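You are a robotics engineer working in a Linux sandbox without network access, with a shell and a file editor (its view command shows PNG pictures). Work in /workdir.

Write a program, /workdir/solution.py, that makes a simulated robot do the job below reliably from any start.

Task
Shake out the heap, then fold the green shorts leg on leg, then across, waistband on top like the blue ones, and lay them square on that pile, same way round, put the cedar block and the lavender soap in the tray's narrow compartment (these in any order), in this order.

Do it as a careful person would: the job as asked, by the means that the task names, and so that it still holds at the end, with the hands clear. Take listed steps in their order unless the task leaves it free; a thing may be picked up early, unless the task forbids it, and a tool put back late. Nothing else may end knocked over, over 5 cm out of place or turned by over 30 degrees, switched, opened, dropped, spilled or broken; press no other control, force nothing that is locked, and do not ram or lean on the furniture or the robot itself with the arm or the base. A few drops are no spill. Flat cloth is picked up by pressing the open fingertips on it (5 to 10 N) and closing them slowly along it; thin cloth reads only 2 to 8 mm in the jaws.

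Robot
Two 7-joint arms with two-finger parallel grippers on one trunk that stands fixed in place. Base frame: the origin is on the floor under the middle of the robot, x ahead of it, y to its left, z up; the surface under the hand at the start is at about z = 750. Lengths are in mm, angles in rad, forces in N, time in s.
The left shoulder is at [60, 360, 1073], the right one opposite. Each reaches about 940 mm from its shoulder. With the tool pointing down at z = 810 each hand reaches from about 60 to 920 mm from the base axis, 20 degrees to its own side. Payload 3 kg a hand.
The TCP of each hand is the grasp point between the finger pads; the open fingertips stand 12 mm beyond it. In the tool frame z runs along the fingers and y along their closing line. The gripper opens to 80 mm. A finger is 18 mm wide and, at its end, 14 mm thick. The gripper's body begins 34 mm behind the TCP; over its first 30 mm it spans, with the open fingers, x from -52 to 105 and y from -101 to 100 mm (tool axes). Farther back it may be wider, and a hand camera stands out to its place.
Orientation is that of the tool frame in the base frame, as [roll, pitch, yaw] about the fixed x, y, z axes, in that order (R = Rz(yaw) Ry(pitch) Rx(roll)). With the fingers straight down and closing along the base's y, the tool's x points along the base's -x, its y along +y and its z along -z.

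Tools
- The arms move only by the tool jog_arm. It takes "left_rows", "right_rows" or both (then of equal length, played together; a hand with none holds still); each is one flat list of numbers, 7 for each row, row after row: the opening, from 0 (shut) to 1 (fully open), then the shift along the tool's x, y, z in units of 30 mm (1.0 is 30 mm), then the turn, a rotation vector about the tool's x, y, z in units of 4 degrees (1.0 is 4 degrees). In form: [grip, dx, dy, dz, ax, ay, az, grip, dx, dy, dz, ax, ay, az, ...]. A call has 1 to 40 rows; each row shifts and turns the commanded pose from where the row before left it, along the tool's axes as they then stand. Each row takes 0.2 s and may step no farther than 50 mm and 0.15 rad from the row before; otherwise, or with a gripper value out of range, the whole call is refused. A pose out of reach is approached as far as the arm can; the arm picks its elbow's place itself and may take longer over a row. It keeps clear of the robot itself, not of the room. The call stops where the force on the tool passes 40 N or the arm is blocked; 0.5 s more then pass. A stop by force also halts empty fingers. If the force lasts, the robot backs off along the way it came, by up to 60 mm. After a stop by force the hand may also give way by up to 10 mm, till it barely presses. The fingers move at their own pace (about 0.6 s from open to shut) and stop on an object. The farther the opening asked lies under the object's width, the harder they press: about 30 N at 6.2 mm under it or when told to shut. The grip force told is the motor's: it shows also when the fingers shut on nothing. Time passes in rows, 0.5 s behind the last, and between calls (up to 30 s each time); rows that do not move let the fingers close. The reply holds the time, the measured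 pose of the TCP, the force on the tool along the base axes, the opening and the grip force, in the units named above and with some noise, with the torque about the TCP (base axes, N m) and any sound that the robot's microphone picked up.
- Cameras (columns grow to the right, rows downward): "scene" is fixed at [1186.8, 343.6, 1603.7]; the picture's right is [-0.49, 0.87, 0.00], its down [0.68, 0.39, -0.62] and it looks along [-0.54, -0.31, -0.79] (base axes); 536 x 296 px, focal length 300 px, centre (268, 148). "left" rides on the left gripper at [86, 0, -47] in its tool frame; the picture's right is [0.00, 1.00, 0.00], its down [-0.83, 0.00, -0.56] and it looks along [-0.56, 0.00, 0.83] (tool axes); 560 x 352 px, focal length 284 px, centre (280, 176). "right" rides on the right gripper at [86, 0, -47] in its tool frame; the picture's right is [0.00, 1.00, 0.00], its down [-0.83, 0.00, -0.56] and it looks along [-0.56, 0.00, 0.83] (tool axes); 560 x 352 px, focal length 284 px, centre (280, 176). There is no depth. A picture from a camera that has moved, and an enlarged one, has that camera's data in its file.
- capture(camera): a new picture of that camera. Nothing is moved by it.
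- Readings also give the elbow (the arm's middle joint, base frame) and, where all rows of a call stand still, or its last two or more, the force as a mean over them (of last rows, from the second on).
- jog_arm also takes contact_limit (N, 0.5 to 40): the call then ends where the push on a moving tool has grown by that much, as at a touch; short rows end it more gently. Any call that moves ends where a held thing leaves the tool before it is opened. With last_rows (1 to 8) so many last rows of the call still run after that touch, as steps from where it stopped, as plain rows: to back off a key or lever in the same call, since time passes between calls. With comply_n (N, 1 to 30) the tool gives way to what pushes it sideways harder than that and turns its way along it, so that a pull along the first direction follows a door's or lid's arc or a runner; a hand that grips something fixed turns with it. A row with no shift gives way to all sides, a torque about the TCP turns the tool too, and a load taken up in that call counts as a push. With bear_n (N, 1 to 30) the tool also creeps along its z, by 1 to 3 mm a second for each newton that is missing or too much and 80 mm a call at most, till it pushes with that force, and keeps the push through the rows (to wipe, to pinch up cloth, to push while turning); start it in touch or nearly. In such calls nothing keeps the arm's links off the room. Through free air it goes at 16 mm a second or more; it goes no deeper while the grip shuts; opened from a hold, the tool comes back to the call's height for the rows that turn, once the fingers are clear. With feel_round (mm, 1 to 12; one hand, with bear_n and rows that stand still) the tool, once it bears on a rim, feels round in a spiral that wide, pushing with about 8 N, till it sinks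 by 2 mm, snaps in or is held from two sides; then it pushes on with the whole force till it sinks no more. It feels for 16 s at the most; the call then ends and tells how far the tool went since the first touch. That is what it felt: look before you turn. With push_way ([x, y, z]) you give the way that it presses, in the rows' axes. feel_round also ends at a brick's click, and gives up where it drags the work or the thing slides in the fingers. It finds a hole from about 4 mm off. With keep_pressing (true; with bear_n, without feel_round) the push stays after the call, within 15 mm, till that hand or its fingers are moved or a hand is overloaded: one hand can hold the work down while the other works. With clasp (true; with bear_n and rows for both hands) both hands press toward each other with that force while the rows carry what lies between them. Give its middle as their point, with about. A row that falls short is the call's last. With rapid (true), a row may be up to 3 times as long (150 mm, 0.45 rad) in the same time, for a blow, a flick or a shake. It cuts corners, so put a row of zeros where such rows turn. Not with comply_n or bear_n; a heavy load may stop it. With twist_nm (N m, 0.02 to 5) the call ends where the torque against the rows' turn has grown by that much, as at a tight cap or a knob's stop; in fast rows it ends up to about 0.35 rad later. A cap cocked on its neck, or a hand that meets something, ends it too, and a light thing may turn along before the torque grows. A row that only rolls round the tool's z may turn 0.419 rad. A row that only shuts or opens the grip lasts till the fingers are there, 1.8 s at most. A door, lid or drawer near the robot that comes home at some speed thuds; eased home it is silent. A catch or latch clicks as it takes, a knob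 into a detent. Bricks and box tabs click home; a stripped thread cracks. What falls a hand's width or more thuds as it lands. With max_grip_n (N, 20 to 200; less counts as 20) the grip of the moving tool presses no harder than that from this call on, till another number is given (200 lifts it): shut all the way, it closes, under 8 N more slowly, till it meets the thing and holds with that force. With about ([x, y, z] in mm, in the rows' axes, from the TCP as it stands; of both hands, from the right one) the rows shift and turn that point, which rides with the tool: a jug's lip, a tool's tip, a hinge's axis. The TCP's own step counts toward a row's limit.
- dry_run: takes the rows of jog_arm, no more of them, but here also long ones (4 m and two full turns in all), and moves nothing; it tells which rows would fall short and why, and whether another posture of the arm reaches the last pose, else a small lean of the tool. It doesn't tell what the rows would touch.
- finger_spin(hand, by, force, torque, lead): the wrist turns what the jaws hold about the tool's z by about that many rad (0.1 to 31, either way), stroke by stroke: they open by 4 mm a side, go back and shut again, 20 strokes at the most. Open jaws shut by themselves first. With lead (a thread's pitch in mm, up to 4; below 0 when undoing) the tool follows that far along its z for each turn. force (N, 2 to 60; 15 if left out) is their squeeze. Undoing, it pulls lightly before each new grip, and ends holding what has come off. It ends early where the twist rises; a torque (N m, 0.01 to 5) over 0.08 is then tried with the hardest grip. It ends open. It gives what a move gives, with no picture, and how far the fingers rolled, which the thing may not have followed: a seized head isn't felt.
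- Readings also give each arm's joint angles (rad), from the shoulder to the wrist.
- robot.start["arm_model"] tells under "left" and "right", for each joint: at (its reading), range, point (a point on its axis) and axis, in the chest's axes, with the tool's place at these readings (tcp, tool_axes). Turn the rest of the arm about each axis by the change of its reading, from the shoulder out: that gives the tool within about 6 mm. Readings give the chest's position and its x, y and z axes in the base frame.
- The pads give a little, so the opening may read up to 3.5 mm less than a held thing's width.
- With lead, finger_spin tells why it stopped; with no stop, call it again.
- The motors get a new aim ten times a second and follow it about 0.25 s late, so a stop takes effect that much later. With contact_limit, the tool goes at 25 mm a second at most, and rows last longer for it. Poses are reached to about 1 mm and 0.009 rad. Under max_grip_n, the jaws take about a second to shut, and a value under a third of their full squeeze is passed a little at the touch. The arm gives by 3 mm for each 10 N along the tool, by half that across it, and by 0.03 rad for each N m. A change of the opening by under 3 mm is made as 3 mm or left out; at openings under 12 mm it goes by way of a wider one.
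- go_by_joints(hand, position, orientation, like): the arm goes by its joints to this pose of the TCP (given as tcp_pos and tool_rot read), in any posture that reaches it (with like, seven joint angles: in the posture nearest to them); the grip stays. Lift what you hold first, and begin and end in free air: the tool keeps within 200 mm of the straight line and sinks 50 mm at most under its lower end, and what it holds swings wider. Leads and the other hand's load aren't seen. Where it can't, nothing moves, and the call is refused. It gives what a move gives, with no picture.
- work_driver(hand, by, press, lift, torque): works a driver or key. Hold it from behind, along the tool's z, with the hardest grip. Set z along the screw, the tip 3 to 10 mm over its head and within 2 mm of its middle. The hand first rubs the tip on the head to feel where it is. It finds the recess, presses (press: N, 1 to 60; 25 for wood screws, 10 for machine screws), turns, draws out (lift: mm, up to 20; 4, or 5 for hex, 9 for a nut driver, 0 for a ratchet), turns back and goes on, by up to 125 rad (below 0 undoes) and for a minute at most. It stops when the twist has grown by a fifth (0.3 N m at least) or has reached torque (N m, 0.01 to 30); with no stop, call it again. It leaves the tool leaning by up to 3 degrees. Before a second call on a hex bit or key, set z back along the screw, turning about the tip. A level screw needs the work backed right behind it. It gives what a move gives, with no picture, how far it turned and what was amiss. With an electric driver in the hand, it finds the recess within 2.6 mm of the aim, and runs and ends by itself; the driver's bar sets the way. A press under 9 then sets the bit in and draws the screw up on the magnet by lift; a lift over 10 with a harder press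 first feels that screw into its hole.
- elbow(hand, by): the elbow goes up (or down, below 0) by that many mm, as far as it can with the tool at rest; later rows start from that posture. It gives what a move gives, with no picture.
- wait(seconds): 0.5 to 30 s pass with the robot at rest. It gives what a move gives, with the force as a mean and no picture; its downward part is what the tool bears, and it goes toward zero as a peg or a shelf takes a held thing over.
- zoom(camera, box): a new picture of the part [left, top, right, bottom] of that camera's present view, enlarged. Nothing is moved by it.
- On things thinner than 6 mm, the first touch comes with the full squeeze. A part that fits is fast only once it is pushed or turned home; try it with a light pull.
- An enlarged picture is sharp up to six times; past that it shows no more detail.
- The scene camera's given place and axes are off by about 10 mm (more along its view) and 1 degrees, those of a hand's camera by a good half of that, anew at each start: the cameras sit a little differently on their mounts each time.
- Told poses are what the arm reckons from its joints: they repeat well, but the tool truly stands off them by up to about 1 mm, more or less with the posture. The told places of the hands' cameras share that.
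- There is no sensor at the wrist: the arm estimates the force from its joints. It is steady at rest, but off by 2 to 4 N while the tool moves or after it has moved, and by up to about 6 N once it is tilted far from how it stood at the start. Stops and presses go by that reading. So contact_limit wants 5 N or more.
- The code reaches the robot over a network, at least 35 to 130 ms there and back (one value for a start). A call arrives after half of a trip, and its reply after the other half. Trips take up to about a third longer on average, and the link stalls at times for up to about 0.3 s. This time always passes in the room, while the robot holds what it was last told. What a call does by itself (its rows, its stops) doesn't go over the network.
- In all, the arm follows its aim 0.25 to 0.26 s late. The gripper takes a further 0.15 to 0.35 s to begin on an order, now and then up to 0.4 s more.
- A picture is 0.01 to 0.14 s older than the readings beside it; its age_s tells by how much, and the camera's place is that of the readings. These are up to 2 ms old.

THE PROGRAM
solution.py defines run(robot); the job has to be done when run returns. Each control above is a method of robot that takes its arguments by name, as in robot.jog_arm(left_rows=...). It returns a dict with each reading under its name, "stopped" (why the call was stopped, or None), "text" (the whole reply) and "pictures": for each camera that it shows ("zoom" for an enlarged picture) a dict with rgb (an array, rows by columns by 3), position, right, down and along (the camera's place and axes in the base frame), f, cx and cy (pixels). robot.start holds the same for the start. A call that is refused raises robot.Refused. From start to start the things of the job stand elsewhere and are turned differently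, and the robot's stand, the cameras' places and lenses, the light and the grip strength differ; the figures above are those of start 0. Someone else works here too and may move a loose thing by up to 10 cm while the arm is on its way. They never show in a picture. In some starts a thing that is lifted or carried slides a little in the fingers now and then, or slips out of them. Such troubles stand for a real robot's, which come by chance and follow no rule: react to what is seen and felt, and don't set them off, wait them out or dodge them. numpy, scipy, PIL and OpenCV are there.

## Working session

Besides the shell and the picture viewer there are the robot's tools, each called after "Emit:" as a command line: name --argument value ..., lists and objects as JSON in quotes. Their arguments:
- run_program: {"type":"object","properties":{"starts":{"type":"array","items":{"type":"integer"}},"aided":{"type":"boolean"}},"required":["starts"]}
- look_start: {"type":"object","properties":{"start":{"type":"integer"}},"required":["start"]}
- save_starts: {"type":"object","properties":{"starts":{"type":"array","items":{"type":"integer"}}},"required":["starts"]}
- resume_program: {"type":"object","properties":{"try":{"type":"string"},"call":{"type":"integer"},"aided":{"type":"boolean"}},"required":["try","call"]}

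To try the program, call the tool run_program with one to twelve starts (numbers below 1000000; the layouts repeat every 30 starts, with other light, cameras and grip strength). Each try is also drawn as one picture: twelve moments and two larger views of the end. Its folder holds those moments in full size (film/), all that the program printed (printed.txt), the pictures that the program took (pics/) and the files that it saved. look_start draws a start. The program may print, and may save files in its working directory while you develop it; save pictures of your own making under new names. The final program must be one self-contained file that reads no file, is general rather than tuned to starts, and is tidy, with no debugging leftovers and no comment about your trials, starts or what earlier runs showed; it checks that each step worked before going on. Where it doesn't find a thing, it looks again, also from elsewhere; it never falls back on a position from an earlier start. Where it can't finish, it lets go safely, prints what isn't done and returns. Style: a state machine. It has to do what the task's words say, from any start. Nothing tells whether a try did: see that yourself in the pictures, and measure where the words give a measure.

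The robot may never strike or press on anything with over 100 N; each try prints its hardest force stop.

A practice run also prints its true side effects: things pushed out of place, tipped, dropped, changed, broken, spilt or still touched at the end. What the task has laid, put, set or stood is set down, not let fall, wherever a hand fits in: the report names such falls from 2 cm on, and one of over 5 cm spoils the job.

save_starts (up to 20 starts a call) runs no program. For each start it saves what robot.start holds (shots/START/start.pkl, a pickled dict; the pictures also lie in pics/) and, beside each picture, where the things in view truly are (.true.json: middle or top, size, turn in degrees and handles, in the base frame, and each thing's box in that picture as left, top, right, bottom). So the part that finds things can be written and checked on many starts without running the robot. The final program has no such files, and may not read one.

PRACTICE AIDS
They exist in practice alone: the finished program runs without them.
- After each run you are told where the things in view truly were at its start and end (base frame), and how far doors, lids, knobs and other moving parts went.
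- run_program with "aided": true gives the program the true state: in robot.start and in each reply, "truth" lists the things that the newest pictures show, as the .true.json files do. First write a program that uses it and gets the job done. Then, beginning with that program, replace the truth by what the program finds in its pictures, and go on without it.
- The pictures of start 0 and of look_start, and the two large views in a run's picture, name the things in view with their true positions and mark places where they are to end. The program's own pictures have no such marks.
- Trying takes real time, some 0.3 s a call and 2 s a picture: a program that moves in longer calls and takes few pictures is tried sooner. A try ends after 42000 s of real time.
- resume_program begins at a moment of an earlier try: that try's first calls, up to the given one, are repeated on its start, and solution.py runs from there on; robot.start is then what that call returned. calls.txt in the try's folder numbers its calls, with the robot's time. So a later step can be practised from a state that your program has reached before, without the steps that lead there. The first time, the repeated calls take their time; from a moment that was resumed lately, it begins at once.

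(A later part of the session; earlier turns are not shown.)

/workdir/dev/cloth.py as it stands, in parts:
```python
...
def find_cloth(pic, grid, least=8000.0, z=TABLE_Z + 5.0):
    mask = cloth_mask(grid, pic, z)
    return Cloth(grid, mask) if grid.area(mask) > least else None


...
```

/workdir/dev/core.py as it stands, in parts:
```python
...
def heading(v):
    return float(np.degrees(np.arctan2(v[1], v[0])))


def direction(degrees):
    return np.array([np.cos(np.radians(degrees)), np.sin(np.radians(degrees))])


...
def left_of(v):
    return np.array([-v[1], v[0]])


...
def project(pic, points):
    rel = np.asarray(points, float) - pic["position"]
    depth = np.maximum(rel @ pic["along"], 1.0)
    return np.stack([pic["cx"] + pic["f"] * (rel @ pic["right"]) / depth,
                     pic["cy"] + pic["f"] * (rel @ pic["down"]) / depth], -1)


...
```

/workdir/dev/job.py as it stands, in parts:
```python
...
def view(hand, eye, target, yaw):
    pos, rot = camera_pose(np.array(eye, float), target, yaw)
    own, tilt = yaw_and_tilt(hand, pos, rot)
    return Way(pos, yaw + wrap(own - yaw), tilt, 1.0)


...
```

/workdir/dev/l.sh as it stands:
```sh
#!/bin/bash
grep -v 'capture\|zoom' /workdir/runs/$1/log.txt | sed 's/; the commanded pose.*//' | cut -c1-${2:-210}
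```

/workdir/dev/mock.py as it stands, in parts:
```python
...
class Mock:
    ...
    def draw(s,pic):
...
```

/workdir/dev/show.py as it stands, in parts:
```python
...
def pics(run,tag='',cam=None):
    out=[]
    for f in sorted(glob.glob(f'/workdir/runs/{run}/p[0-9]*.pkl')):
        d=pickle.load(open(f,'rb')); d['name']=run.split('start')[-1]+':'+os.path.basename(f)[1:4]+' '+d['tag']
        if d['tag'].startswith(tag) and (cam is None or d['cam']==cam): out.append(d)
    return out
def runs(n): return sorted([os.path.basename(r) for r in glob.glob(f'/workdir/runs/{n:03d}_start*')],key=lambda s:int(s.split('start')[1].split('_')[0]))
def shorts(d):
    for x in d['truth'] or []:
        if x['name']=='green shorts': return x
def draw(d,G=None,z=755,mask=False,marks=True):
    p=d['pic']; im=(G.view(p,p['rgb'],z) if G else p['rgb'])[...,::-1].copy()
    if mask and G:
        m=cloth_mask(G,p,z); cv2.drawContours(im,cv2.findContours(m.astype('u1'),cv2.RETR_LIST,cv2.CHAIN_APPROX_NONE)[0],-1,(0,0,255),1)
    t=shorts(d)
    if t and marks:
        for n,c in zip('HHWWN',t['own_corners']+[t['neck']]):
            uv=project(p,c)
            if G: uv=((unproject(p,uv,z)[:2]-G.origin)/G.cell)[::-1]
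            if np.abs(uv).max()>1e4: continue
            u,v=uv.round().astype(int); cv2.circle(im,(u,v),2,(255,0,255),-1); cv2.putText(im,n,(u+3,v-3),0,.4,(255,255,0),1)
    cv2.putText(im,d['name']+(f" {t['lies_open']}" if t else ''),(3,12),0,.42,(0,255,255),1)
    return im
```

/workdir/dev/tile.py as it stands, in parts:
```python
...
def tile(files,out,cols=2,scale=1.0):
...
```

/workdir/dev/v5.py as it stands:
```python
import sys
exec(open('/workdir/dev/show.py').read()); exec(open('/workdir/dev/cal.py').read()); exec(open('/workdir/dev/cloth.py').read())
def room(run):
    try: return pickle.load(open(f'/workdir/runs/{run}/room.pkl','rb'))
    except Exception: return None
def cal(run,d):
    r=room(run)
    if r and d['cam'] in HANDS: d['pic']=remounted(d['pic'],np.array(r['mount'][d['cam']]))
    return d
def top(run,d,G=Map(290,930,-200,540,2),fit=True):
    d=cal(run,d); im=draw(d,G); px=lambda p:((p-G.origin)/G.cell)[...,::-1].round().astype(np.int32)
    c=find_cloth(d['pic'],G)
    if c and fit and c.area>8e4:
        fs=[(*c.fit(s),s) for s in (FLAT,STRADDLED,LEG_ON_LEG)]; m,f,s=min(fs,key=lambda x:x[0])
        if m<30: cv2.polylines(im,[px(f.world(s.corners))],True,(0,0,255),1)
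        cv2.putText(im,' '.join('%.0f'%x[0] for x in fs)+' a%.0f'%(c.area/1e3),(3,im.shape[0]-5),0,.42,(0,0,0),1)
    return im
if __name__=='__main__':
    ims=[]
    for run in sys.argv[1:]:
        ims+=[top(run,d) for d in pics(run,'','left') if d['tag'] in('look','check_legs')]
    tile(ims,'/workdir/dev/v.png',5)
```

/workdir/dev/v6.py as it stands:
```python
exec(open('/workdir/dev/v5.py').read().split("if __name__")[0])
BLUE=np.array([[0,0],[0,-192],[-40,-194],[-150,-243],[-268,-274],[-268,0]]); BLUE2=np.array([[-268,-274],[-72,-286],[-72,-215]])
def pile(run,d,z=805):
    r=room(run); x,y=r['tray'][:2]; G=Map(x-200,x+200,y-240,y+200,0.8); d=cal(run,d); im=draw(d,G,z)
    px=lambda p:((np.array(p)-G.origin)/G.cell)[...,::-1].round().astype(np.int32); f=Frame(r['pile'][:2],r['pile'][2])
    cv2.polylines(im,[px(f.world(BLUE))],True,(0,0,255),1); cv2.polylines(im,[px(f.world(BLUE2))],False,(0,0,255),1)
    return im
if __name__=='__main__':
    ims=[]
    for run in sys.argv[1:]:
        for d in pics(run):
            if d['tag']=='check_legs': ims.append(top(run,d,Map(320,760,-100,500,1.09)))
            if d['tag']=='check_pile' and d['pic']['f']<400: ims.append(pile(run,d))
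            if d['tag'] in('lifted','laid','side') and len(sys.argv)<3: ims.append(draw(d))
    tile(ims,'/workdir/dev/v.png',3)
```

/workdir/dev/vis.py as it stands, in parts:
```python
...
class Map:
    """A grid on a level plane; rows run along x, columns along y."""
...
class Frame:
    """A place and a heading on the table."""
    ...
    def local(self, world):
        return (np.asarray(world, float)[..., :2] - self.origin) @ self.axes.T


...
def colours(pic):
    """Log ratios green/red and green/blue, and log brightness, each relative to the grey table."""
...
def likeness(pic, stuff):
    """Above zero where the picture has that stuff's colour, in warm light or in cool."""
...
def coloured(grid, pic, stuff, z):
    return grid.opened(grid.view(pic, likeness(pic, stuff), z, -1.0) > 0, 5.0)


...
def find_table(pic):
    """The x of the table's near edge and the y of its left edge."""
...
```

View /workdir/dev/v_a.png

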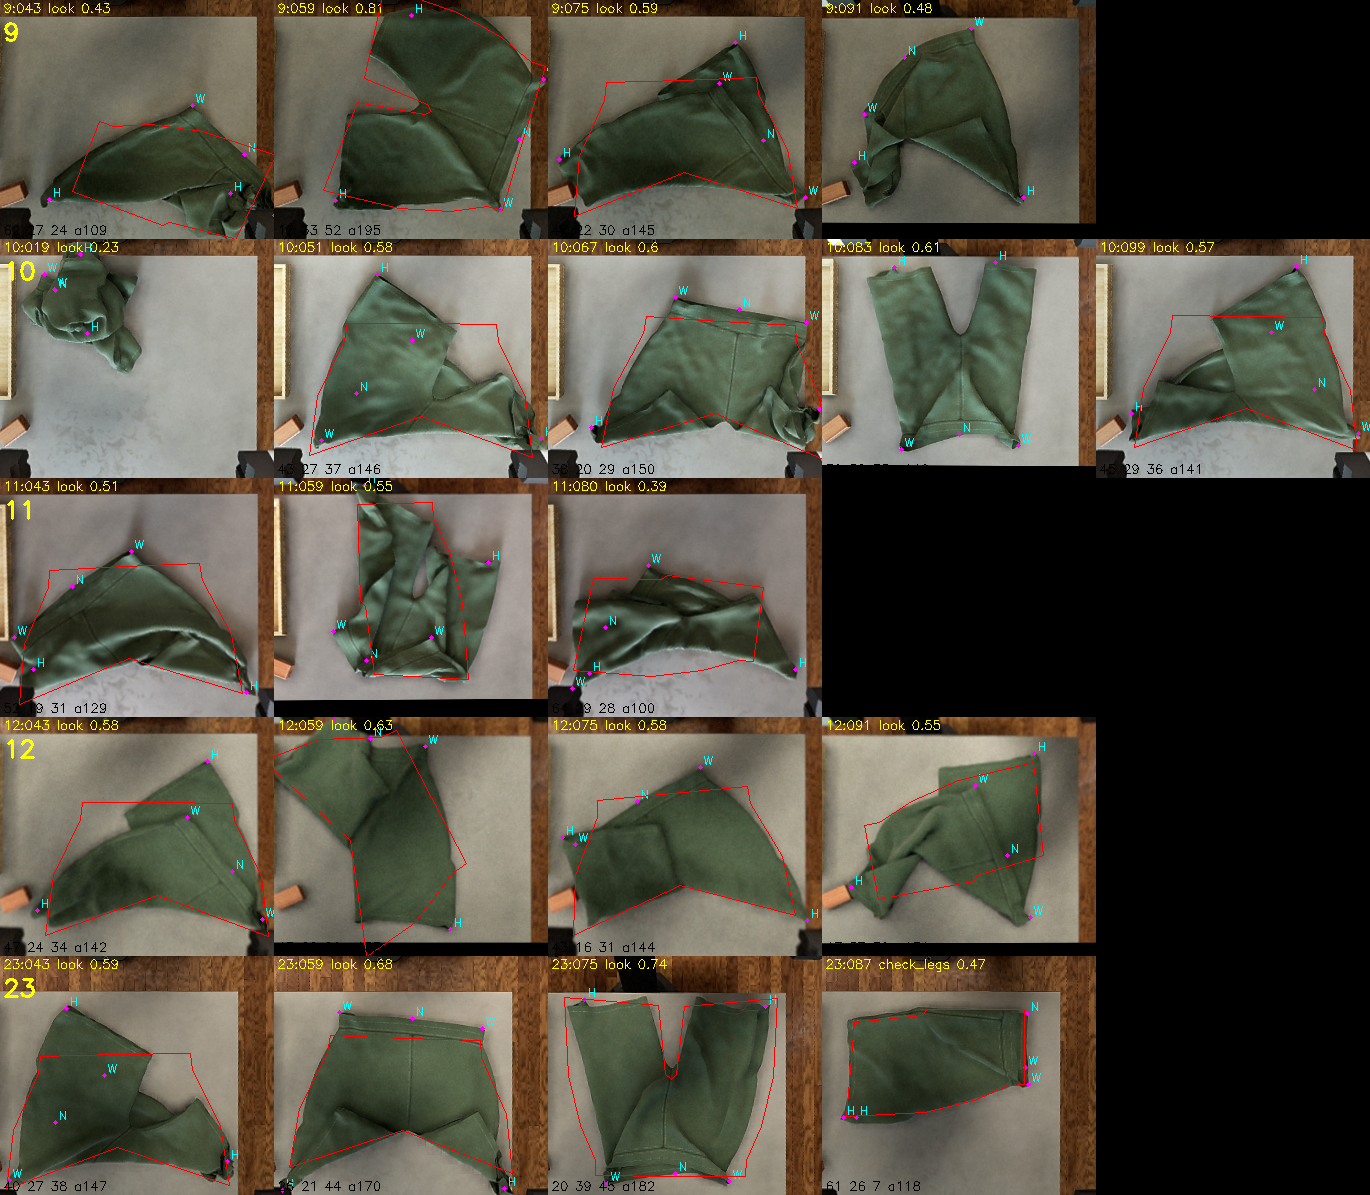

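View /workdir/dev/v.png

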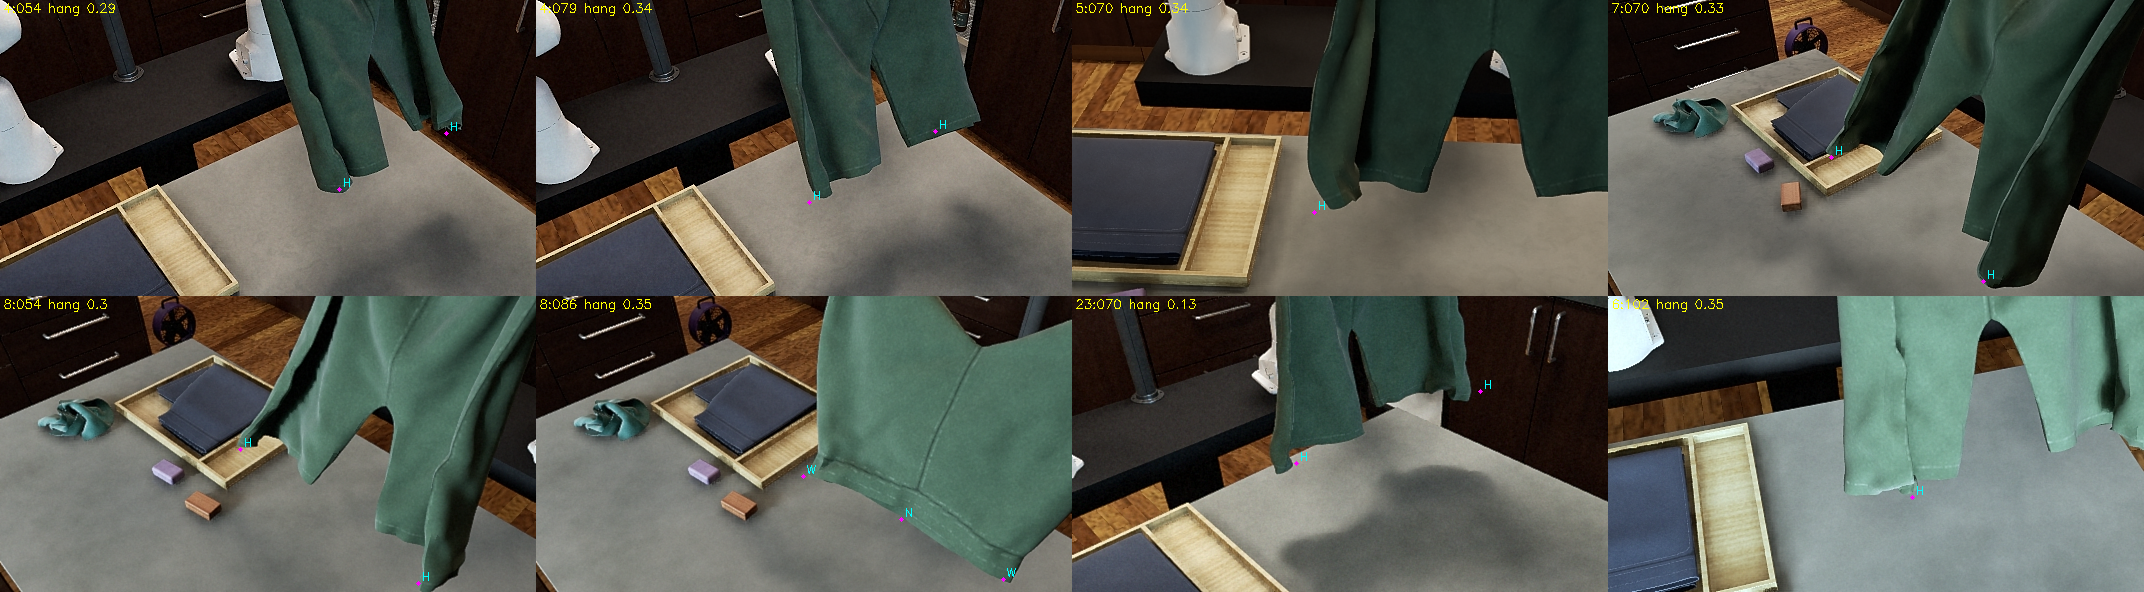

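```bash
cd /workdir && python3 dev/v6.py 015_start4 015_start23; dev/l.sh 015_start6 330 | sed -n '/^\[4[4-9] /p;/^\[5[0-7] /p' | cut -c1-330; echo; dev/l.sh 015_start4 400 | sed -n '/^\[6[0-6] /p' ; echo; grep '^\[44 ' runs/015_start12/log.txt | cut -c1-700; echo;  dev/l.sh 015_start23 260 | sed -n '/^\[10[0-9] /p;/^\[11[0-8] /p;/carry/p' | sed 's/| [^a-z]*/|/'
```

```text
[44 93.2s 2126r] take_pair L(670 367 914) g76.0 f(-0 -1 1) R(616 134 914) g76.0 f(-0 0 -0) | 821 -91 758 / 785 418 778 / 782 520 753 / 502 269 768 / 620 412 752 0.5 798.0 
[47 95.5s 2129r] take_pair L(643 391 833) g76.0 f(1 -1 0) R(581 190 834) g76.0 f(2 1 0) | 821 -91 758 / 785 418 778 / 782 520 753 / 502 269 768 / 620 412 752 0.5 798.0 
[48 97.4s 2154r] take_pair L(642 393 770) g76.0 f(2 -1 1) R(580 191 771) g76.0 f(2 0 1) | 821 -91 758 / 785 418 778 / 782 520 753 / 502 269 767 / 620 412 752 0.5 798.0 
[49 102.6s 2287r] take_pair L(642 391 766) g8.1 f(-2 -6 7) R(580 195 766) g4.3 f(4 4 6) | 764 -101 761 / 767 413 777 / 744 515 755 / 527 255 772 / 618 406 752 0.47 798.0 
[50 105.7s 2382r] spread L(528 279 1334) g4.6 f(3 -8 -1) R(532 99 1336) g4.0 f(2 6 -1) | 529 72 980 / 517 294 823 / 535 338 1175 / 480 133 1300 / 528 296 1320 0.11 1348.0 
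[51 106.9s 2411r] spread L(528 281 1334) g4.6 f(1 -6 -0) R(531 96 1336) g4.0 f(-0 4 -1) | 543 59 984 / 518 279 823 / 535 338 1174 / 473 131 1312 / 527 297 1320 0.11 1349.0 stopped in row 3 (left hand): the force on the tool changed by as much as was asked
[52 107.8s 2435r] spread L(530 278 1340) g4.6 f(0 -3 -0) R(531 100 1339) g4.0 f(-0 2 -0) | 540 75 983 / 525 269 828 / 550 331 1179 / 472 131 1314 / 529 295 1326 0.11 1352.0 
[53 110.4s 2507r] spread L(532 279 1339) g4.6 f(-0 -4 -0) R(534 100 1337) g4.0 f(-0 2 -2) | 723 117 1040 / 690 289 848 / 596 345 1204 / 475 131 1310 / 531 295 1325 0.22 1350.0 
[55 113.2s 2587r] spread L(280 280 1331) g4.6 f(2 -5 -2) R(281 103 1329) g4.0 f(1 3 -1) | 319 104 973 / 291 236 812 / 294 327 1167 / 219 133 1308 / 280 297 1316 0.12 1342.0 
[56 119.8s 2794r] spread L(796 278 781) g4.6 f(0 -5 3) R(798 98 787) g4.0 f(0 4 2) | 496 39 761 / 308 231 751 / 711 392 759 / 746 131 775 / 795 294 766 0.47 799.0 stops so far: 1, the hardest at 132 N stopped in row 29 (right hand): the force on the tool passed its limit at 132 N (the readings are from after the stop)
[57 121.9s 2847r] let_go L(796 278 779) g59.8 f(-1 -0 2) R(799 97 790) g59.8 f(2 2 4) | 496 39 761 / 308 231 750 / 710 392 759 / 737 124 780 / 785 289 781 0.48 808.0 stops so far: 1, the hardest at 132 N

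[60 120.0s 2541r] take_pair L(430 394 917) g75.8 f(-1 -3 -1) R(783 0 919) g75.8 f(0 0 1) | 379 -1 764 / 387 395 761 / 829 369 776 / 842 33 768 / 810 189 755 0.69 786.0 
[63 122.0s 2545r] take_pair L(420 422 838) g75.8 f(-1 -2 -1) R(819 45 841) g75.8 f(-0 -1 -1) | 379 -1 764 / 387 395 761 / 829 369 776 / 842 33 768 / 810 189 755 0.69 786.0 
[64 123.5s 2562r] take_pair L(419 423 776) g75.8 f(0 -3 -2) R(811 41 776) g75.8 f(-1 1 -0) | 379 -1 764 / 389 387 753 / 829 369 776 / 840 34 771 / 810 189 755 0.69 786.0 
[65 125.5s 2603r] let_go L(419 423 776) g59.9 f(0 -3 -2) R(812 41 775) g59.9 f(-1 1 -1) | 379 -1 764 / 388 390 755 / 830 368 777 / 843 28 766 / 814 185 755 0.69 786.0 
[66 129.1s 2629r] let_go L(520 435 1151) g59.9 f(2 -4 -1) R(519 -429 1149) g59.9 f(-0 1 2) | 379 -1 764 / 388 391 756 / 830 368 777 / 843 28 765 / 814 185 755 0.69 786.0 

[44 98.0s 2026r] take_pair L(481 308 997) g75.9 f(-0 1 -0) R(514 84 964) g75.9 f(2 1 0) | 414 364 768 / 804 -76 751 / 552 310 782 / 791 487 800 / 698 432 759 0.58 810.0 left hand out of reach, approached as far as the arm can: row 7 (row 7: the arm would meet the other arm; short by 14.0 mm and 0.035 rad) right hand out of reach, approached as far as the arm can: row 7 (row 7: the arm would meet the other arm; short by 27.0 mm and 0.087 rad) the left forearm leant on something, up to 4 N stops so far: 1 stopped in row 8 (left hand): the arm was blocked (arm near 

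  # carry cedar block [ 845.4 -203.3] 105.01 {'take': Way([ 845. -203.  771.],105,[ 13. -17.],0.8), 'put': Way([ 543. -237.  777.],89,[  8. -20.],None), 'width': np.float64(40.0)}
[101 232.6s 4876r] take_block L(456 191 1262) g80.0 f(0 -2 -0) R(845 -205 864) g64.0 f(1 -2 -1) |
  # carry cedar block [ 844.8 -204.6] 104.493 {'take': Way([ 845. -205.  771.],104,[ 13. -17.],0.8), 'put': Way([ 543. -237.  777.],89,[  8. -20.],None), 'width': np.float64(40.0)}
[103 234.1s 4878r] take_block L(456 191 1262) g80.0 f(0 -2 0) R(844 -207 799) g64.0 f(2 -1 0) |
[104 236.4s 4881r] take_block L(456 191 1262) g80.0 f(0 -2 -0) R(843 -207 770) g64.0 f(0 -1 -0) |stopped in row 7 (right hand): the force on the tool changed by as much as was
[105 237.7s 4882r] let_go L(456 191 1262) g60.0 f(1 -2 -1) R(843 -206 770) g60.0 f(0 -1 -1) |
[106 241.3s 4886r] let_go L(525 430 1147) g60.0 f(-0 -2 0) R(520 -430 1148) g60.0 f(-1 -1 -1) |
[107 243.3s 4888r] seek_block L(524 430 1147) g60.0 f(0 -2 -0) R(772 -229 1000) g80.0 f(-0 -2 -2) |
  # carry cedar block [ 845.3 -202.8] 105.502 {'take': Way([ 845. -203.  771.],106,[ 13. -17.],0.8), 'put': Way([ 543. -237.  777.],89,[  8. -20.],None), 'width': np.float64(40.0)}
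[109 245.7s 4891r] take_block L(525 430 1146) g60.0 f(0 -2 0) R(844 -202 871) g64.0 f(0 -1 -2) |
  # carry cedar block [ 845.  -204.5] 104.217 {'take': Way([ 845. -205.  771.],104,[ 13. -17.],0.8), 'put': Way([ 543. -237.  777.],89,[  8. -20.],None), 'width': np.float64(40.0)}
[111 247.2s 4894r] take_block L(524 430 1146) g60.0 f(-0 -2 -0) R(844 -204 804) g64.0 f(1 -1 -2) |
[112 249.2s 4896r] take_block L(524 430 1146) g60.0 f(0 -1 -0) R(844 -204 771) g63.8 f(-1 -1 1) |
[113 251.3s 4898r] take_block L(524 430 1146) g60.0 f(0 -1 -0) R(844 -204 771) g40.6 f(-1 -1 -0) |
[114 255.8s 4906r] put_block L(525 429 1146) g60.0 f(0 -2 0) R(543 -237 804) g40.5 f(0 -2 -2) |
[115 258.1s 4911r] put_block L(524 430 1146) g60.0 f(0 -2 0) R(543 -237 778) g40.3 f(1 -1 0) |stopped in row 9 (right hand): the force on the tool changed by as much as was as
[116 259.4s 4914r] put_block L(524 430 1146) g60.0 f(0 -2 0) R(543 -237 778) g64.3 f(0 -2 -1) |
[117 260.6s 4915r] put_block L(525 430 1146) g60.0 f(1 -2 1) R(542 -238 877) g64.3 f(1 -1 -2) |
  # carry lavender soap [ 835.7 -368.1] 78.123 {'take': Way([ 836. -368.  767.],168,[0. 0.],1.0), 'put': Way([ 663. -230.  773.],-91,[0. 0.],None), 'width': np.float64(66.0)}
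  # carry lavender soap [ 837.6 -369. ] 78.883 {'take': Way([ 838. -369.  770.],169,[1. 4.],1.0), 'put': Way([ 663. -230.  776.],-91,[-4.  0.],None), 'width': np.float64(66.0)}
```

View /workdir/dev/v.png

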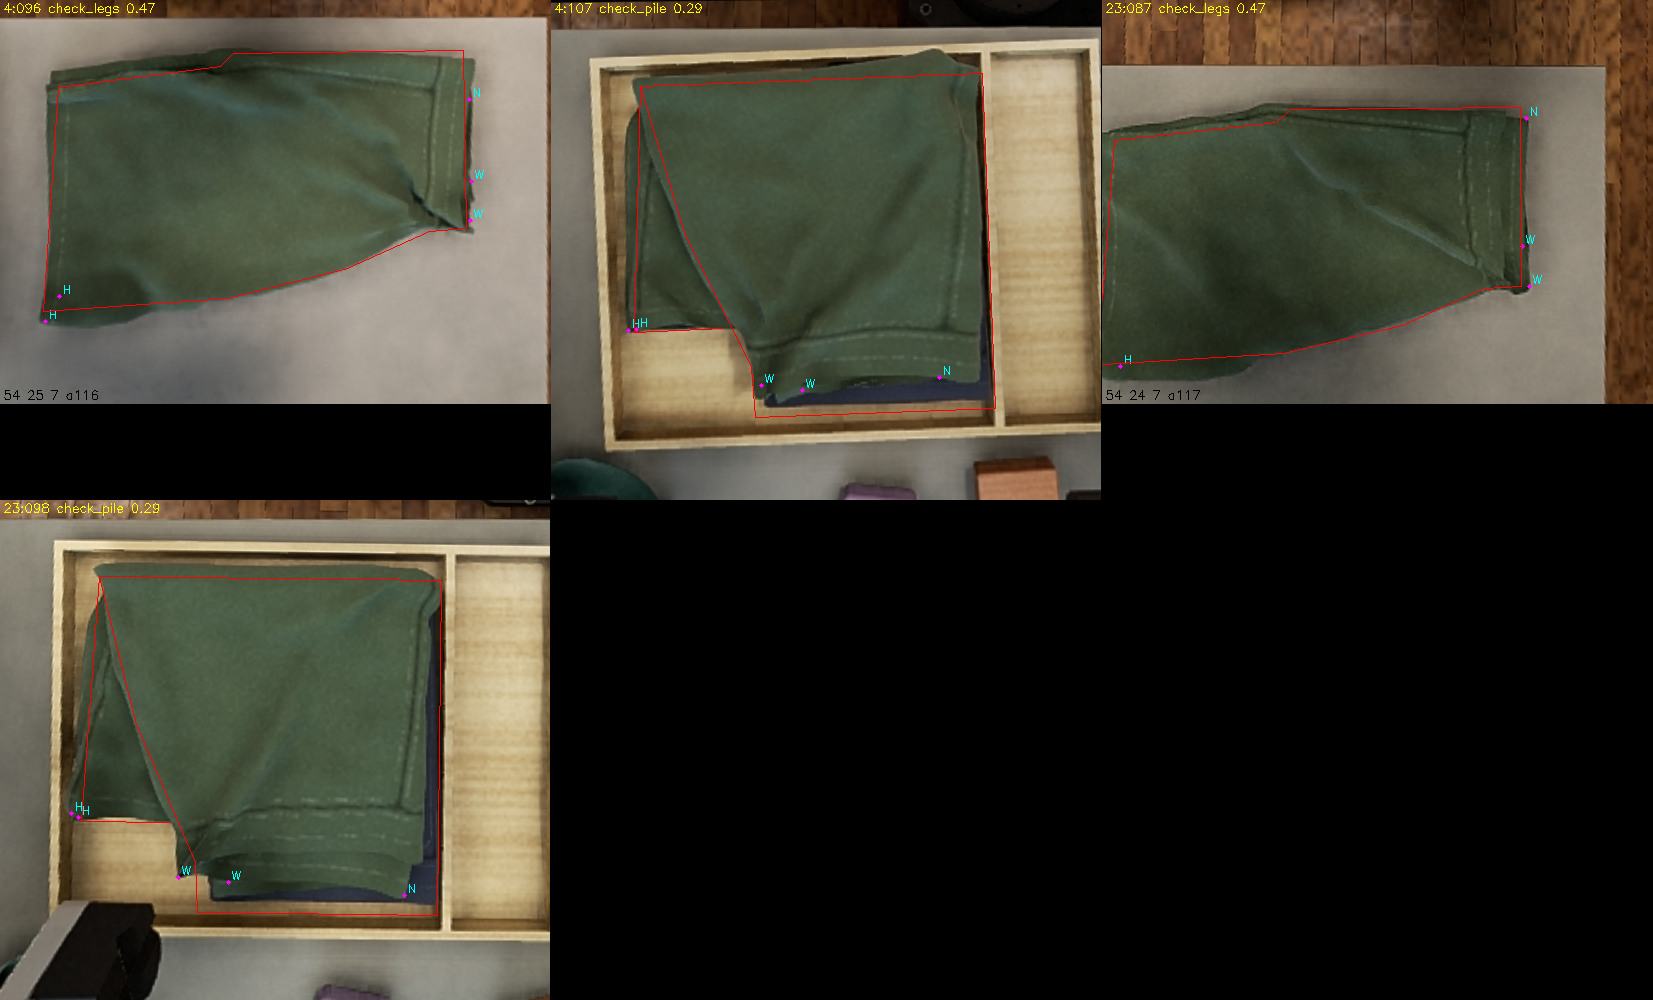

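```bash
cd /workdir && cat > dev/v9.py <<'E'
exec(open('/workdir/dev/v5.py').read().split("if __name__")[0])
# usage: v9.py TRY x0 x1 y0 y1 cell cols start:call ...
tr=sys.argv[1]; x0,x1,y0,y1,c=map(float,sys.argv[2:7]); ims=[]
for a in sys.argv[8:]:
    s,n=a.split(':'); run=f'{tr}_start{s}'
    d=pickle.load(open(f'/workdir/runs/{run}/p{int(n):03d}.pkl','rb')); d['name']=a; d=cal(run,d)
    dx=50*(int(s)%30==23)
    im=draw(d,Map(x0+dx,x1+dx,y0-dx,y1-dx,c)); ims.append(np.clip(im*1.45,0,255).astype('u1'))
tile(ims,'/workdir/dev/v.png',int(sys.argv[7]))
E
python3 dev/v9.py 015 620 880 -30 410 0.9 3 4:59 4:84 5:75 7:75 8:59 23:75; dev/l.sh 015_start4 170 | sed -n '/^\[7[0-9] /p;/^\[8[0-3] /p' | cut -c1-170 | sed 's/ [0-9]*r\]/]/'
```

```text
[72 135.3s] take_pair L(815 347 841) g75.8 f(-1 -5 -0) R(816 49 841) g75.8 f(0 -2 -1) | 379 -1 764 / 388 391 756 / 830 368 777 / 843 28 765 / 814 185 755 0.69 786.0
[73 137.4s] take_pair L(816 348 776) g75.8 f(-1 -2 -1) R(807 49 773) g75.8 f(-1 -1 -0) | 379 -1 764 / 388 391 756 / 830 368 777 / 842 29 767 / 814 185 755 0.69 786.
[74 145.3s] take_pair L(816 348 762) g3.0 f(-3 -2 6) R(816 51 768) g7.0 f(-2 -0 7) | 379 -1 764 / 388 391 756 / 822 348 793 / 845 48 762 / 829 158 758 0.7 793.0 
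[75 148.8s] spread L(531 330 1337) g3.0 f(-1 -5 -1) R(532 67 1335) g6.3 f(-1 -1 -2) | 502 -11 901 / 524 369 888 / 529 323 1363 / 553 65 1314 / 560 156 1284 0.16 136
[76 151.0s] spread L(530 360 1337) g3.0 f(-0 -4 -1) R(532 37 1334) g6.3 f(-0 3 -1) | 485 -34 901 / 487 364 885 / 532 342 1359 / 551 35 1312 / 535 144 1330 0.13 1360
[77 151.8s] spread L(530 358 1340) g3.0 f(-1 -3 -3) R(530 42 1340) g6.3 f(-1 1 -1) | 453 -39 912 / 470 374 889 / 531 341 1363 / 550 40 1318 / 539 147 1327 0.14 1364
[78 154.5s] spread L(531 358 1339) g3.0 f(2 0 -3) R(531 42 1340) g6.3 f(0 2 -2) | 699 -27 955 / 614 335 898 / 530 341 1362 / 551 40 1318 / 538 147 1328 0.31 1363.0 
[80 157.3s] spread L(281 356 1331) g3.0 f(-0 -2 -3) R(280 40 1332) g6.3 f(-2 2 -1) | 205 -39 904 / 274 380 877 / 281 340 1354 / 298 37 1308 / 286 144 1320 0.14 1355
[81 163.6s] spread L(798 357 777) g3.0 f(-2 -2 0) R(795 42 775) g6.3 f(-2 -0 -0) | 368 -113 762 / 344 382 765 / 799 340 800 / 820 43 760 / 802 150 756 0.82 801.0 
[82 164.8s] spread L(798 357 777) g35.9 f(-2 -2 1) R(795 41 775) g36.3 f(-1 -0 -0) | 368 -113 762 / 344 382 765 / 809 339 787 / 824 39 759 / 804 152 755 0.83 791.0 
[83 168.3s] look L(670 191 1262) g79.9 f(1 -2 -0) R(534 -340 1128) g79.9 f(1 2 1) | 368 -113 762 / 344 382 765 / 812 343 780 / 824 39 759 / 804 152 755 0.83 791.0 
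```

View /workdir/dev/v.png

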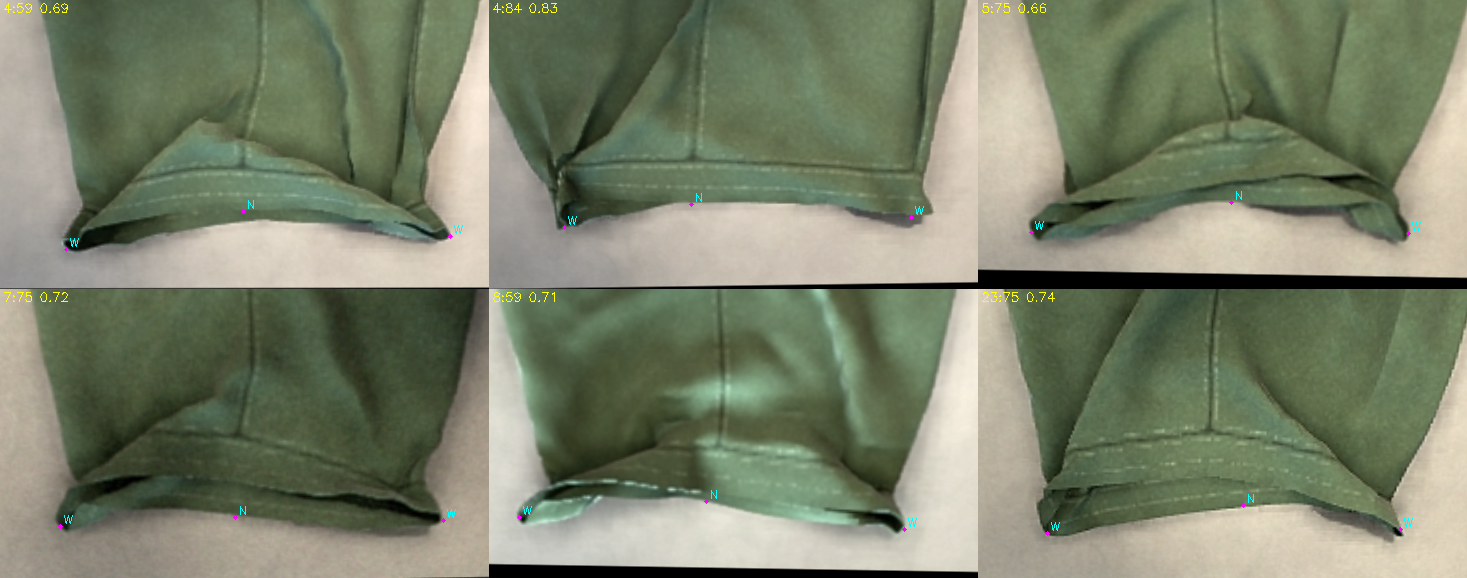

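```bash
cd /workdir && ls runs | head -20 | tr '\n' ' '; for r in 010 011 012 013 014; do echo $r; grep -h 'centre\|legs\|leg on' runs/${r}_start1*/log.txt | grep '#' | cut -c1-200; done; python3 - <<'E'
import sys; sys.argv=['x']
exec(open('/workdir/dev/v5.py').read().split("if __name__")[0])
ims=[]
for n in (10,11,12,13,14):
    for run in runs(n):
        ims+=[top(run,d,Map(320,760,-100,500,1.6),False) for d in pics(run) if d['tag']=='check_legs' and d['cam']=='left' and d['pic']['f']<400][:1]
tile(ims,'/workdir/dev/v.png',5)
E
```

```text
002_start1 004_start0 005_start0 005_start1 005_start2 005_start3 006_start0 006_start1 006_start11 006_start12 006_start14 006_start16 006_start2 006_start3 006_start4 006_start6 006_start7 006_start9 007_start1 008_start0 010
011
  # legs {'left': (array([778.5, 333.4]), np.float64(40.0532559763283), array([0., 0.])), 'right': (array([412.8, 393.6]), np.float64(245.72162853438218), array([ 8.2, 18.2]))} {'left': -72.9345250023
  # leg on leg 13.451 [800.5 158.6] 2.314 96584.0
012
  # centre [-268.    12.6] -8.228 -24.698 65.466 {'left': array([772.1, 181.9]), 'right': array([394.3, 175.3])}
  # leg on leg 10.078 [413.3 426.3] 86.898 118852.0
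013
  # centre [-268.    12.6] -8.228 -9.698 46.567 {'left': array([772.1, 181.9]), 'right': array([469.3, 176.2])}
  # leg on leg 9.354 [381.4 416.3] 89.168 117096.0
014
  # legs {'left': (array([772.2, 178.2]), np.float64(-177.80494616235518), array([-0., -0.])), 'right': (array([472.3, 176.2]), np.float64(2.1950538376448208), array([0., 0.]))}
  # leg on leg 7.027 [391.2 422.4] 89.784 116036.0
```

View /workdir/dev/v.png

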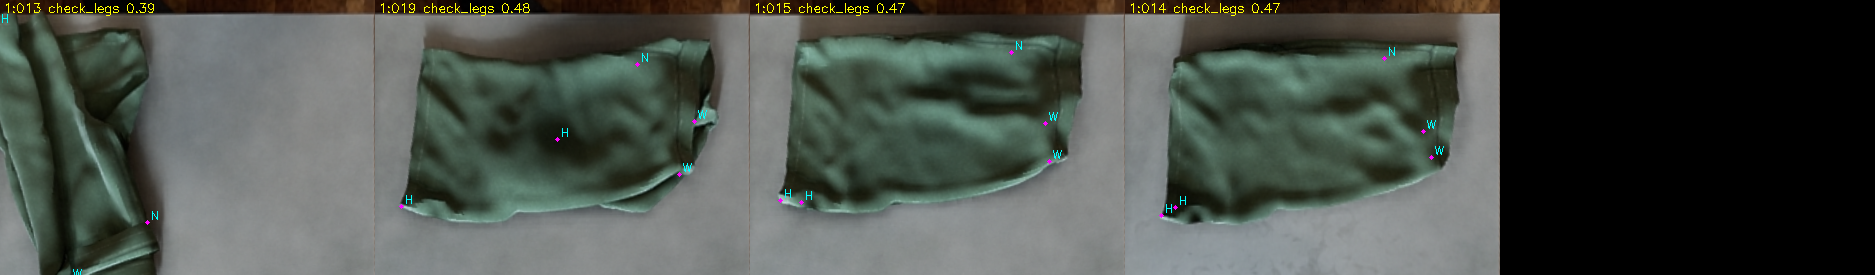

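```bash
cd /workdir && cat > dev/data.py <<'E'
import sys
exec(open('/workdir/dev/v5.py').read().split("if __name__")[0])
def load(key):
    tr,s,n=key.split(':'); run=f'{tr}_start{s}'
    d=cal(run,pickle.load(open(f'/workdir/runs/{run}/p{int(n):03d}.pkl','rb'))); d['name']=key; r=room(run)
    return d,find_cloth(d['pic'],Map(r['near']-60,r['near']+720,r['tray'][1]-150,r['left']+80,2.0)),r
SETS={'HH':'4:43 5:59 6:91 7:59 8:43 8:91 10:67 23:59','WW':'4:59 4:84 5:75 7:75 8:59 10:83 23:75','DG':'3:75 5:43 5:91 7:43 7:91 8:75 9:75 10:51 10:99 12:43 23:43',
'AW':'6:43 9:43 11:43 12:75','TW':'3:59 3:91 9:91','SE':'9:59','XX':'3:43 6:59 11:59 11:80 12:59 12:91'}
SETS={k:['015:'+x for x in v.split()] for k,v in SETS.items()}
E
python3 - <<'E'
exec(open('/workdir/dev/data.py').read())
ims=[]
for k in('HH','WW','DG','AW'):
    im=np.full((620,680,3),255,np.uint8); px=lambda p:np.c_[340+p[:,1],60-p[:,0]].round().astype(np.int32)
    for g in range(-500,501,50):
        cv2.line(im,(340+g,0),(340+g,620),(225,225,225) if g%100 else (190,190,190),1); cv2.line(im,(0,60+g),(680,60+g),(225,225,225) if g%100 else (190,190,190),1)
    for i,key in enumerate(SETS[k]):
        d,c,r=load(key); t=shorts(d); P=np.array(t['own_corners'])[:,:2]; H,W=P[:2],P[2:]
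        if k in('HH','WW'):
            o=W.mean(0); a=heading(left_of(W[0]-W[1])); a+=180*(direction(a)@(o-H.mean(0))<0); loc=Frame(o,a).local(c.outline)
        else:
            w=W[W[:,0].argmax()]; h=H[np.linalg.norm(H-w,axis=1).argmax()] if k=='AW' else H[H[:,0].argmax()]
            o=(w+h)/2; a=heading(left_of(w-h)); a+=180*(direction(a)[0]<0); f=Frame(o,a); loc=f.local(c.outline); loc[:,1]*=np.sign(f.local(w)[1])
        cv2.polylines(im,[px(loc)],True,[int(x) for x in np.random.RandomState(i).randint(0,200,3)],1)
    cv2.putText(im,k,(5,20),0,.7,(0,0,0),2); ims.append(im)
tile(ims,'/workdir/dev/v.png',2)
E
```

```text
(no output)
```

View /workdir/dev/v.png

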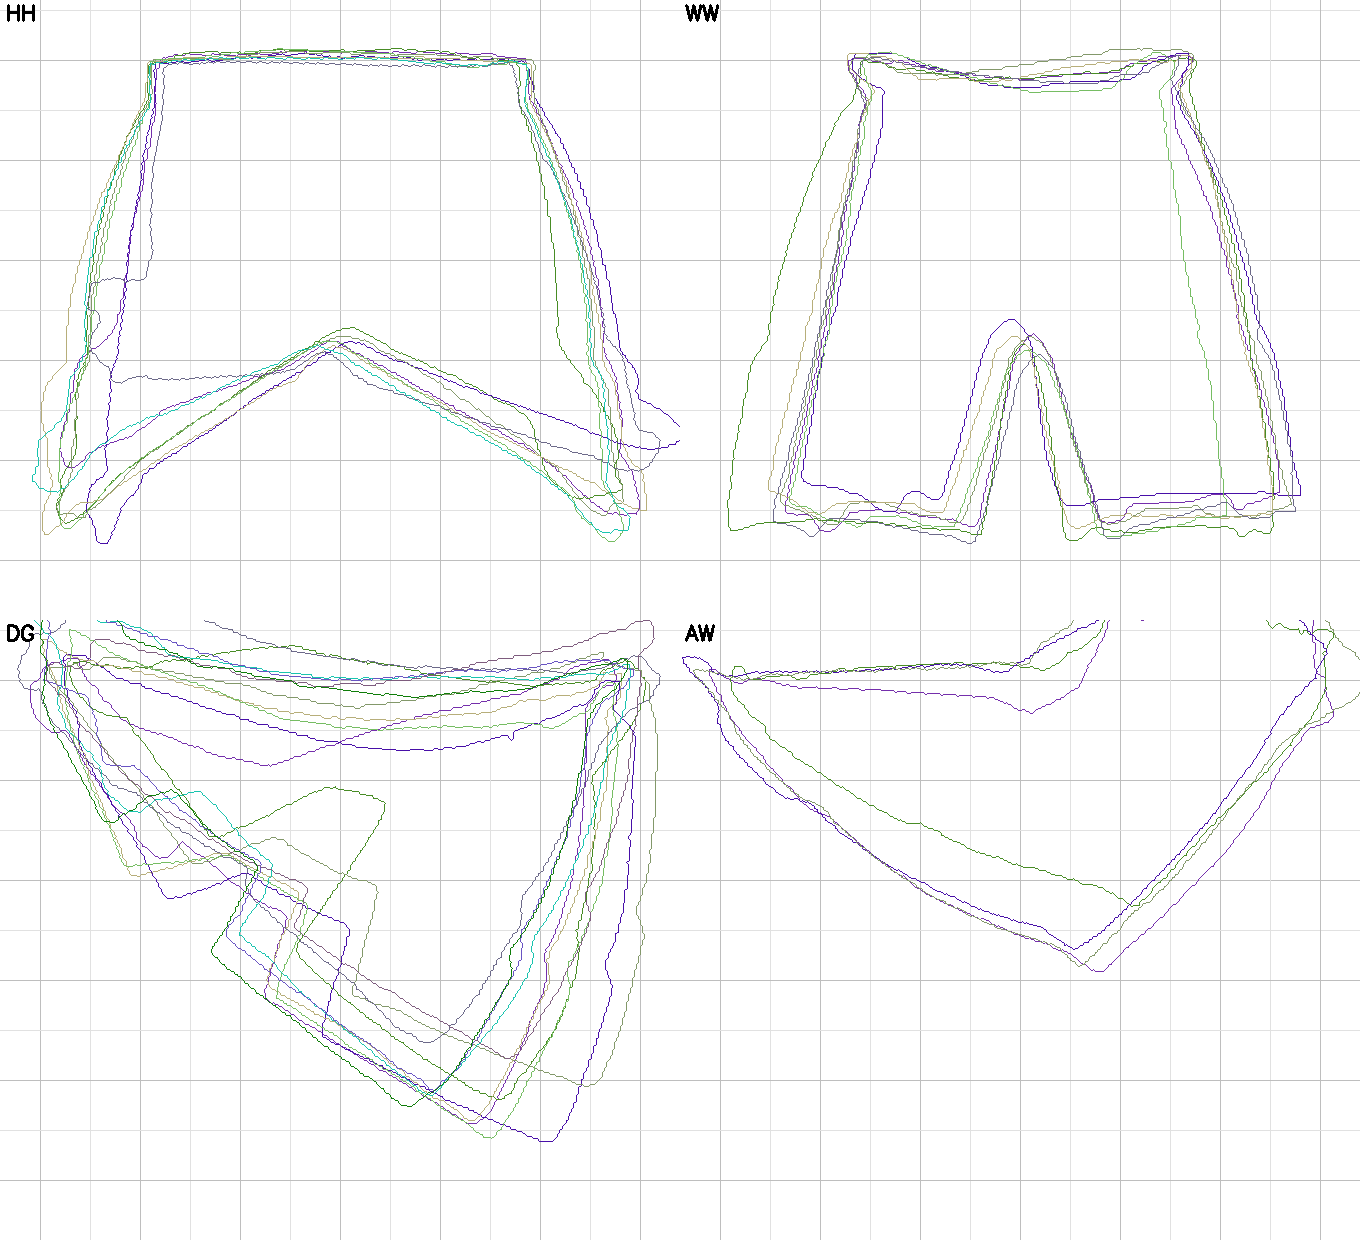

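```bash
cd /workdir && grep '^\[6[34] ' runs/015_start4/log.txt | cut -c170-600; sed -n '60,66p' runs/015_start4/calls.txt | cut -c1-200; python3 - <<'E'
exec(open('/workdir/dev/data.py').read())
last=None
for d in pics('015_start11'):
    for t in d['truth'] or []:
        if t['name']=='cedar block' and (t['centre'],t['yaw'])!=last: last=(t['centre'],t['yaw']); print(d['name'],last)
P=pics('015_start2'); d=P[-1]; p=d['pic']; near=find_table(P[-2]['pic']); print(near)
G=Map(300,960,-820,60,1.5); w=G.view(p,likeness(p,'pine'),774,-1.)>0
ims=[draw(d,G,774),np.dstack([w*255,coloured(G,p,'blue',774)*255,coloured(G,p,'green',774)*255]).astype('u1')]
d=[d for d in pics('015_start23') if d['tag']=='put_block'][0]; ims.append(draw(d))
tile(ims,'/workdir/dev/v.png',3)
E
dev/l.sh 015_start11 150 | sed -n '/^\[7[0-9] /p' | sed 's/ [0-9]*r\]/]/'
```

```text
.0 
 
60 120.0 s jog_arm
61 120.0 s capture
62 120.1 s capture
63 122.0 s jog_arm
64 123.5 s jog_arm
65 125.5 s jog_arm
66 129.1 s jog_arm
11:002 survey ([788.0, -157.0, 761.0], -112.0)
11:091 hang ([772.0, -173.0, 761.0], -83.0)
[332. 512.]
[70 155.7s] take_tail L(558 363 1248) g4.0 f(0 -0 -1) R(526 119 768) g9.0 f(-1 -1 7) | 542 102 751 / 557 368 1237 / 624 375 804 / 527 90 779 / 6
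[71 159.9s] spread L(529 434 1337) g4.0 f(0 -1 -1) R(532 -54 1338) g7.9 f(-1 -2 -1) | 553 -57 1314 / 532 438 1325 / 529 96 1045 / 553 -73 1347 /
[72 161.3s] spread L(528 454 1337) g4.0 f(1 -1 -1) R(532 -73 1337) g7.9 f(-1 0 -1) | 553 -76 1314 / 532 459 1326 / 536 100 1056 / 554 -93 1347 /
[73 162.1s] spread L(529 453 1337) g4.0 f(0 -1 -1) R(531 -72 1338) g7.9 f(-1 -2 -2) | 552 -75 1314 / 532 457 1326 / 536 100 1056 / 553 -91 1348 
[74 164.5s] spread L(531 451 1336) g4.0 f(0 -0 -1) R(535 -73 1335) g7.9 f(2 -1 -1) | 555 -77 1312 / 534 456 1325 / 745 93 1186 / 556 -93 1345 / 
[76 167.4s] spread L(278 453 1327) g4.0 f(1 -0 0) R(282 -72 1328) g7.9 f(0 -0 -0) | 303 -75 1305 / 282 457 1316 / 236 96 1044 / 303 -91 1339 / 2
[77 173.3s] spread L(798 454 776) g4.0 f(1 0 1) R(797 -73 775) g8.3 f(-2 -2 3) | 810 -68 754 / 801 459 765 / 525 91 756 / 816 -94 786 / 688 -23 
[78 175.1s] spread L(797 455 774) g35.6 f(1 0 0) R(797 -73 774) g36.4 f(1 -1 -0) | 810 -65 751 / 795 471 759 / 526 90 757 / 823 -98 778 / 689 -2
[79 178.4s] look L(452 189 1260) g79.9 f(1 1 -0) R(535 -340 1124) g79.9 f(-0 -0 -1) | 809 -65 751 / 795 471 759 / 526 90 757 / 828 -97 776 / 689
```

View /workdir/dev/v.png

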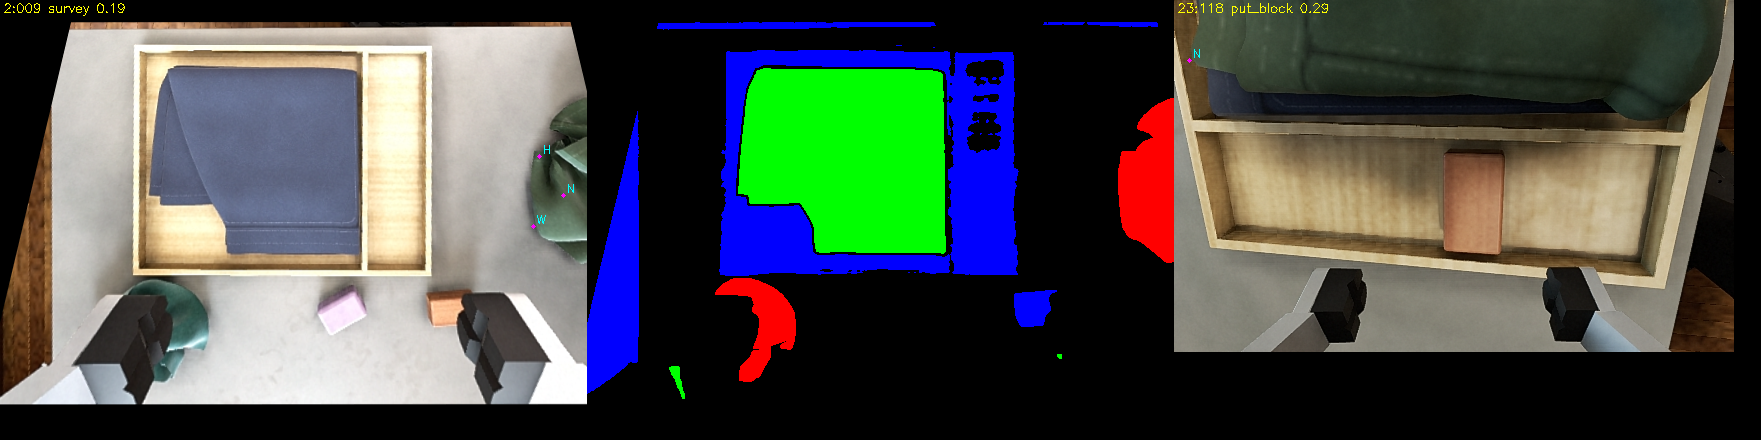

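```bash
cd /workdir && python3 - <<'E'
exec(open('/workdir/dev/data.py').read())
ims=[]
for run in runs(15):
    P=pics(run,'survey'); d=P[-1]; ims.append(draw(d,Map(330,1000,-720,-20,2.6),765,marks=False))
    T={t['name']:t for t in d['truth']}; out=run[4:]
    for d in [x for x in pics(run,'','right') if x['tag'] in('survey',)][-3:-1]+[x for x in pics(run,'','right') if x['tag'] in('put_block','seek_block')][-3:]:
        d=cal(run,d); T={t['name']:t for t in d['truth']}; C=colours(d['pic']); o=''
        for n in('cedar block',"tray's narrow compartment"):
            if n in T:
                c=np.array(T[n]['centre'])+([0,0,11] if n[0]=='c' else [-120,0,0]); u,v=project(d['pic'],c).astype(int)
                if 4<u<555 and 4<v<290: o+=f" {n[0]}{np.median(C[v-3:v+4,u-3:u+4].reshape(-1,3),0).round(2)}"
        out+=' |'+o
    print(out)
tile(ims,'/workdir/dev/v.png',6)
E
```

```text
Traceback (most recent call last):
  File "<stdin>", line 10, in <module>
KeyError: 'centre'
```

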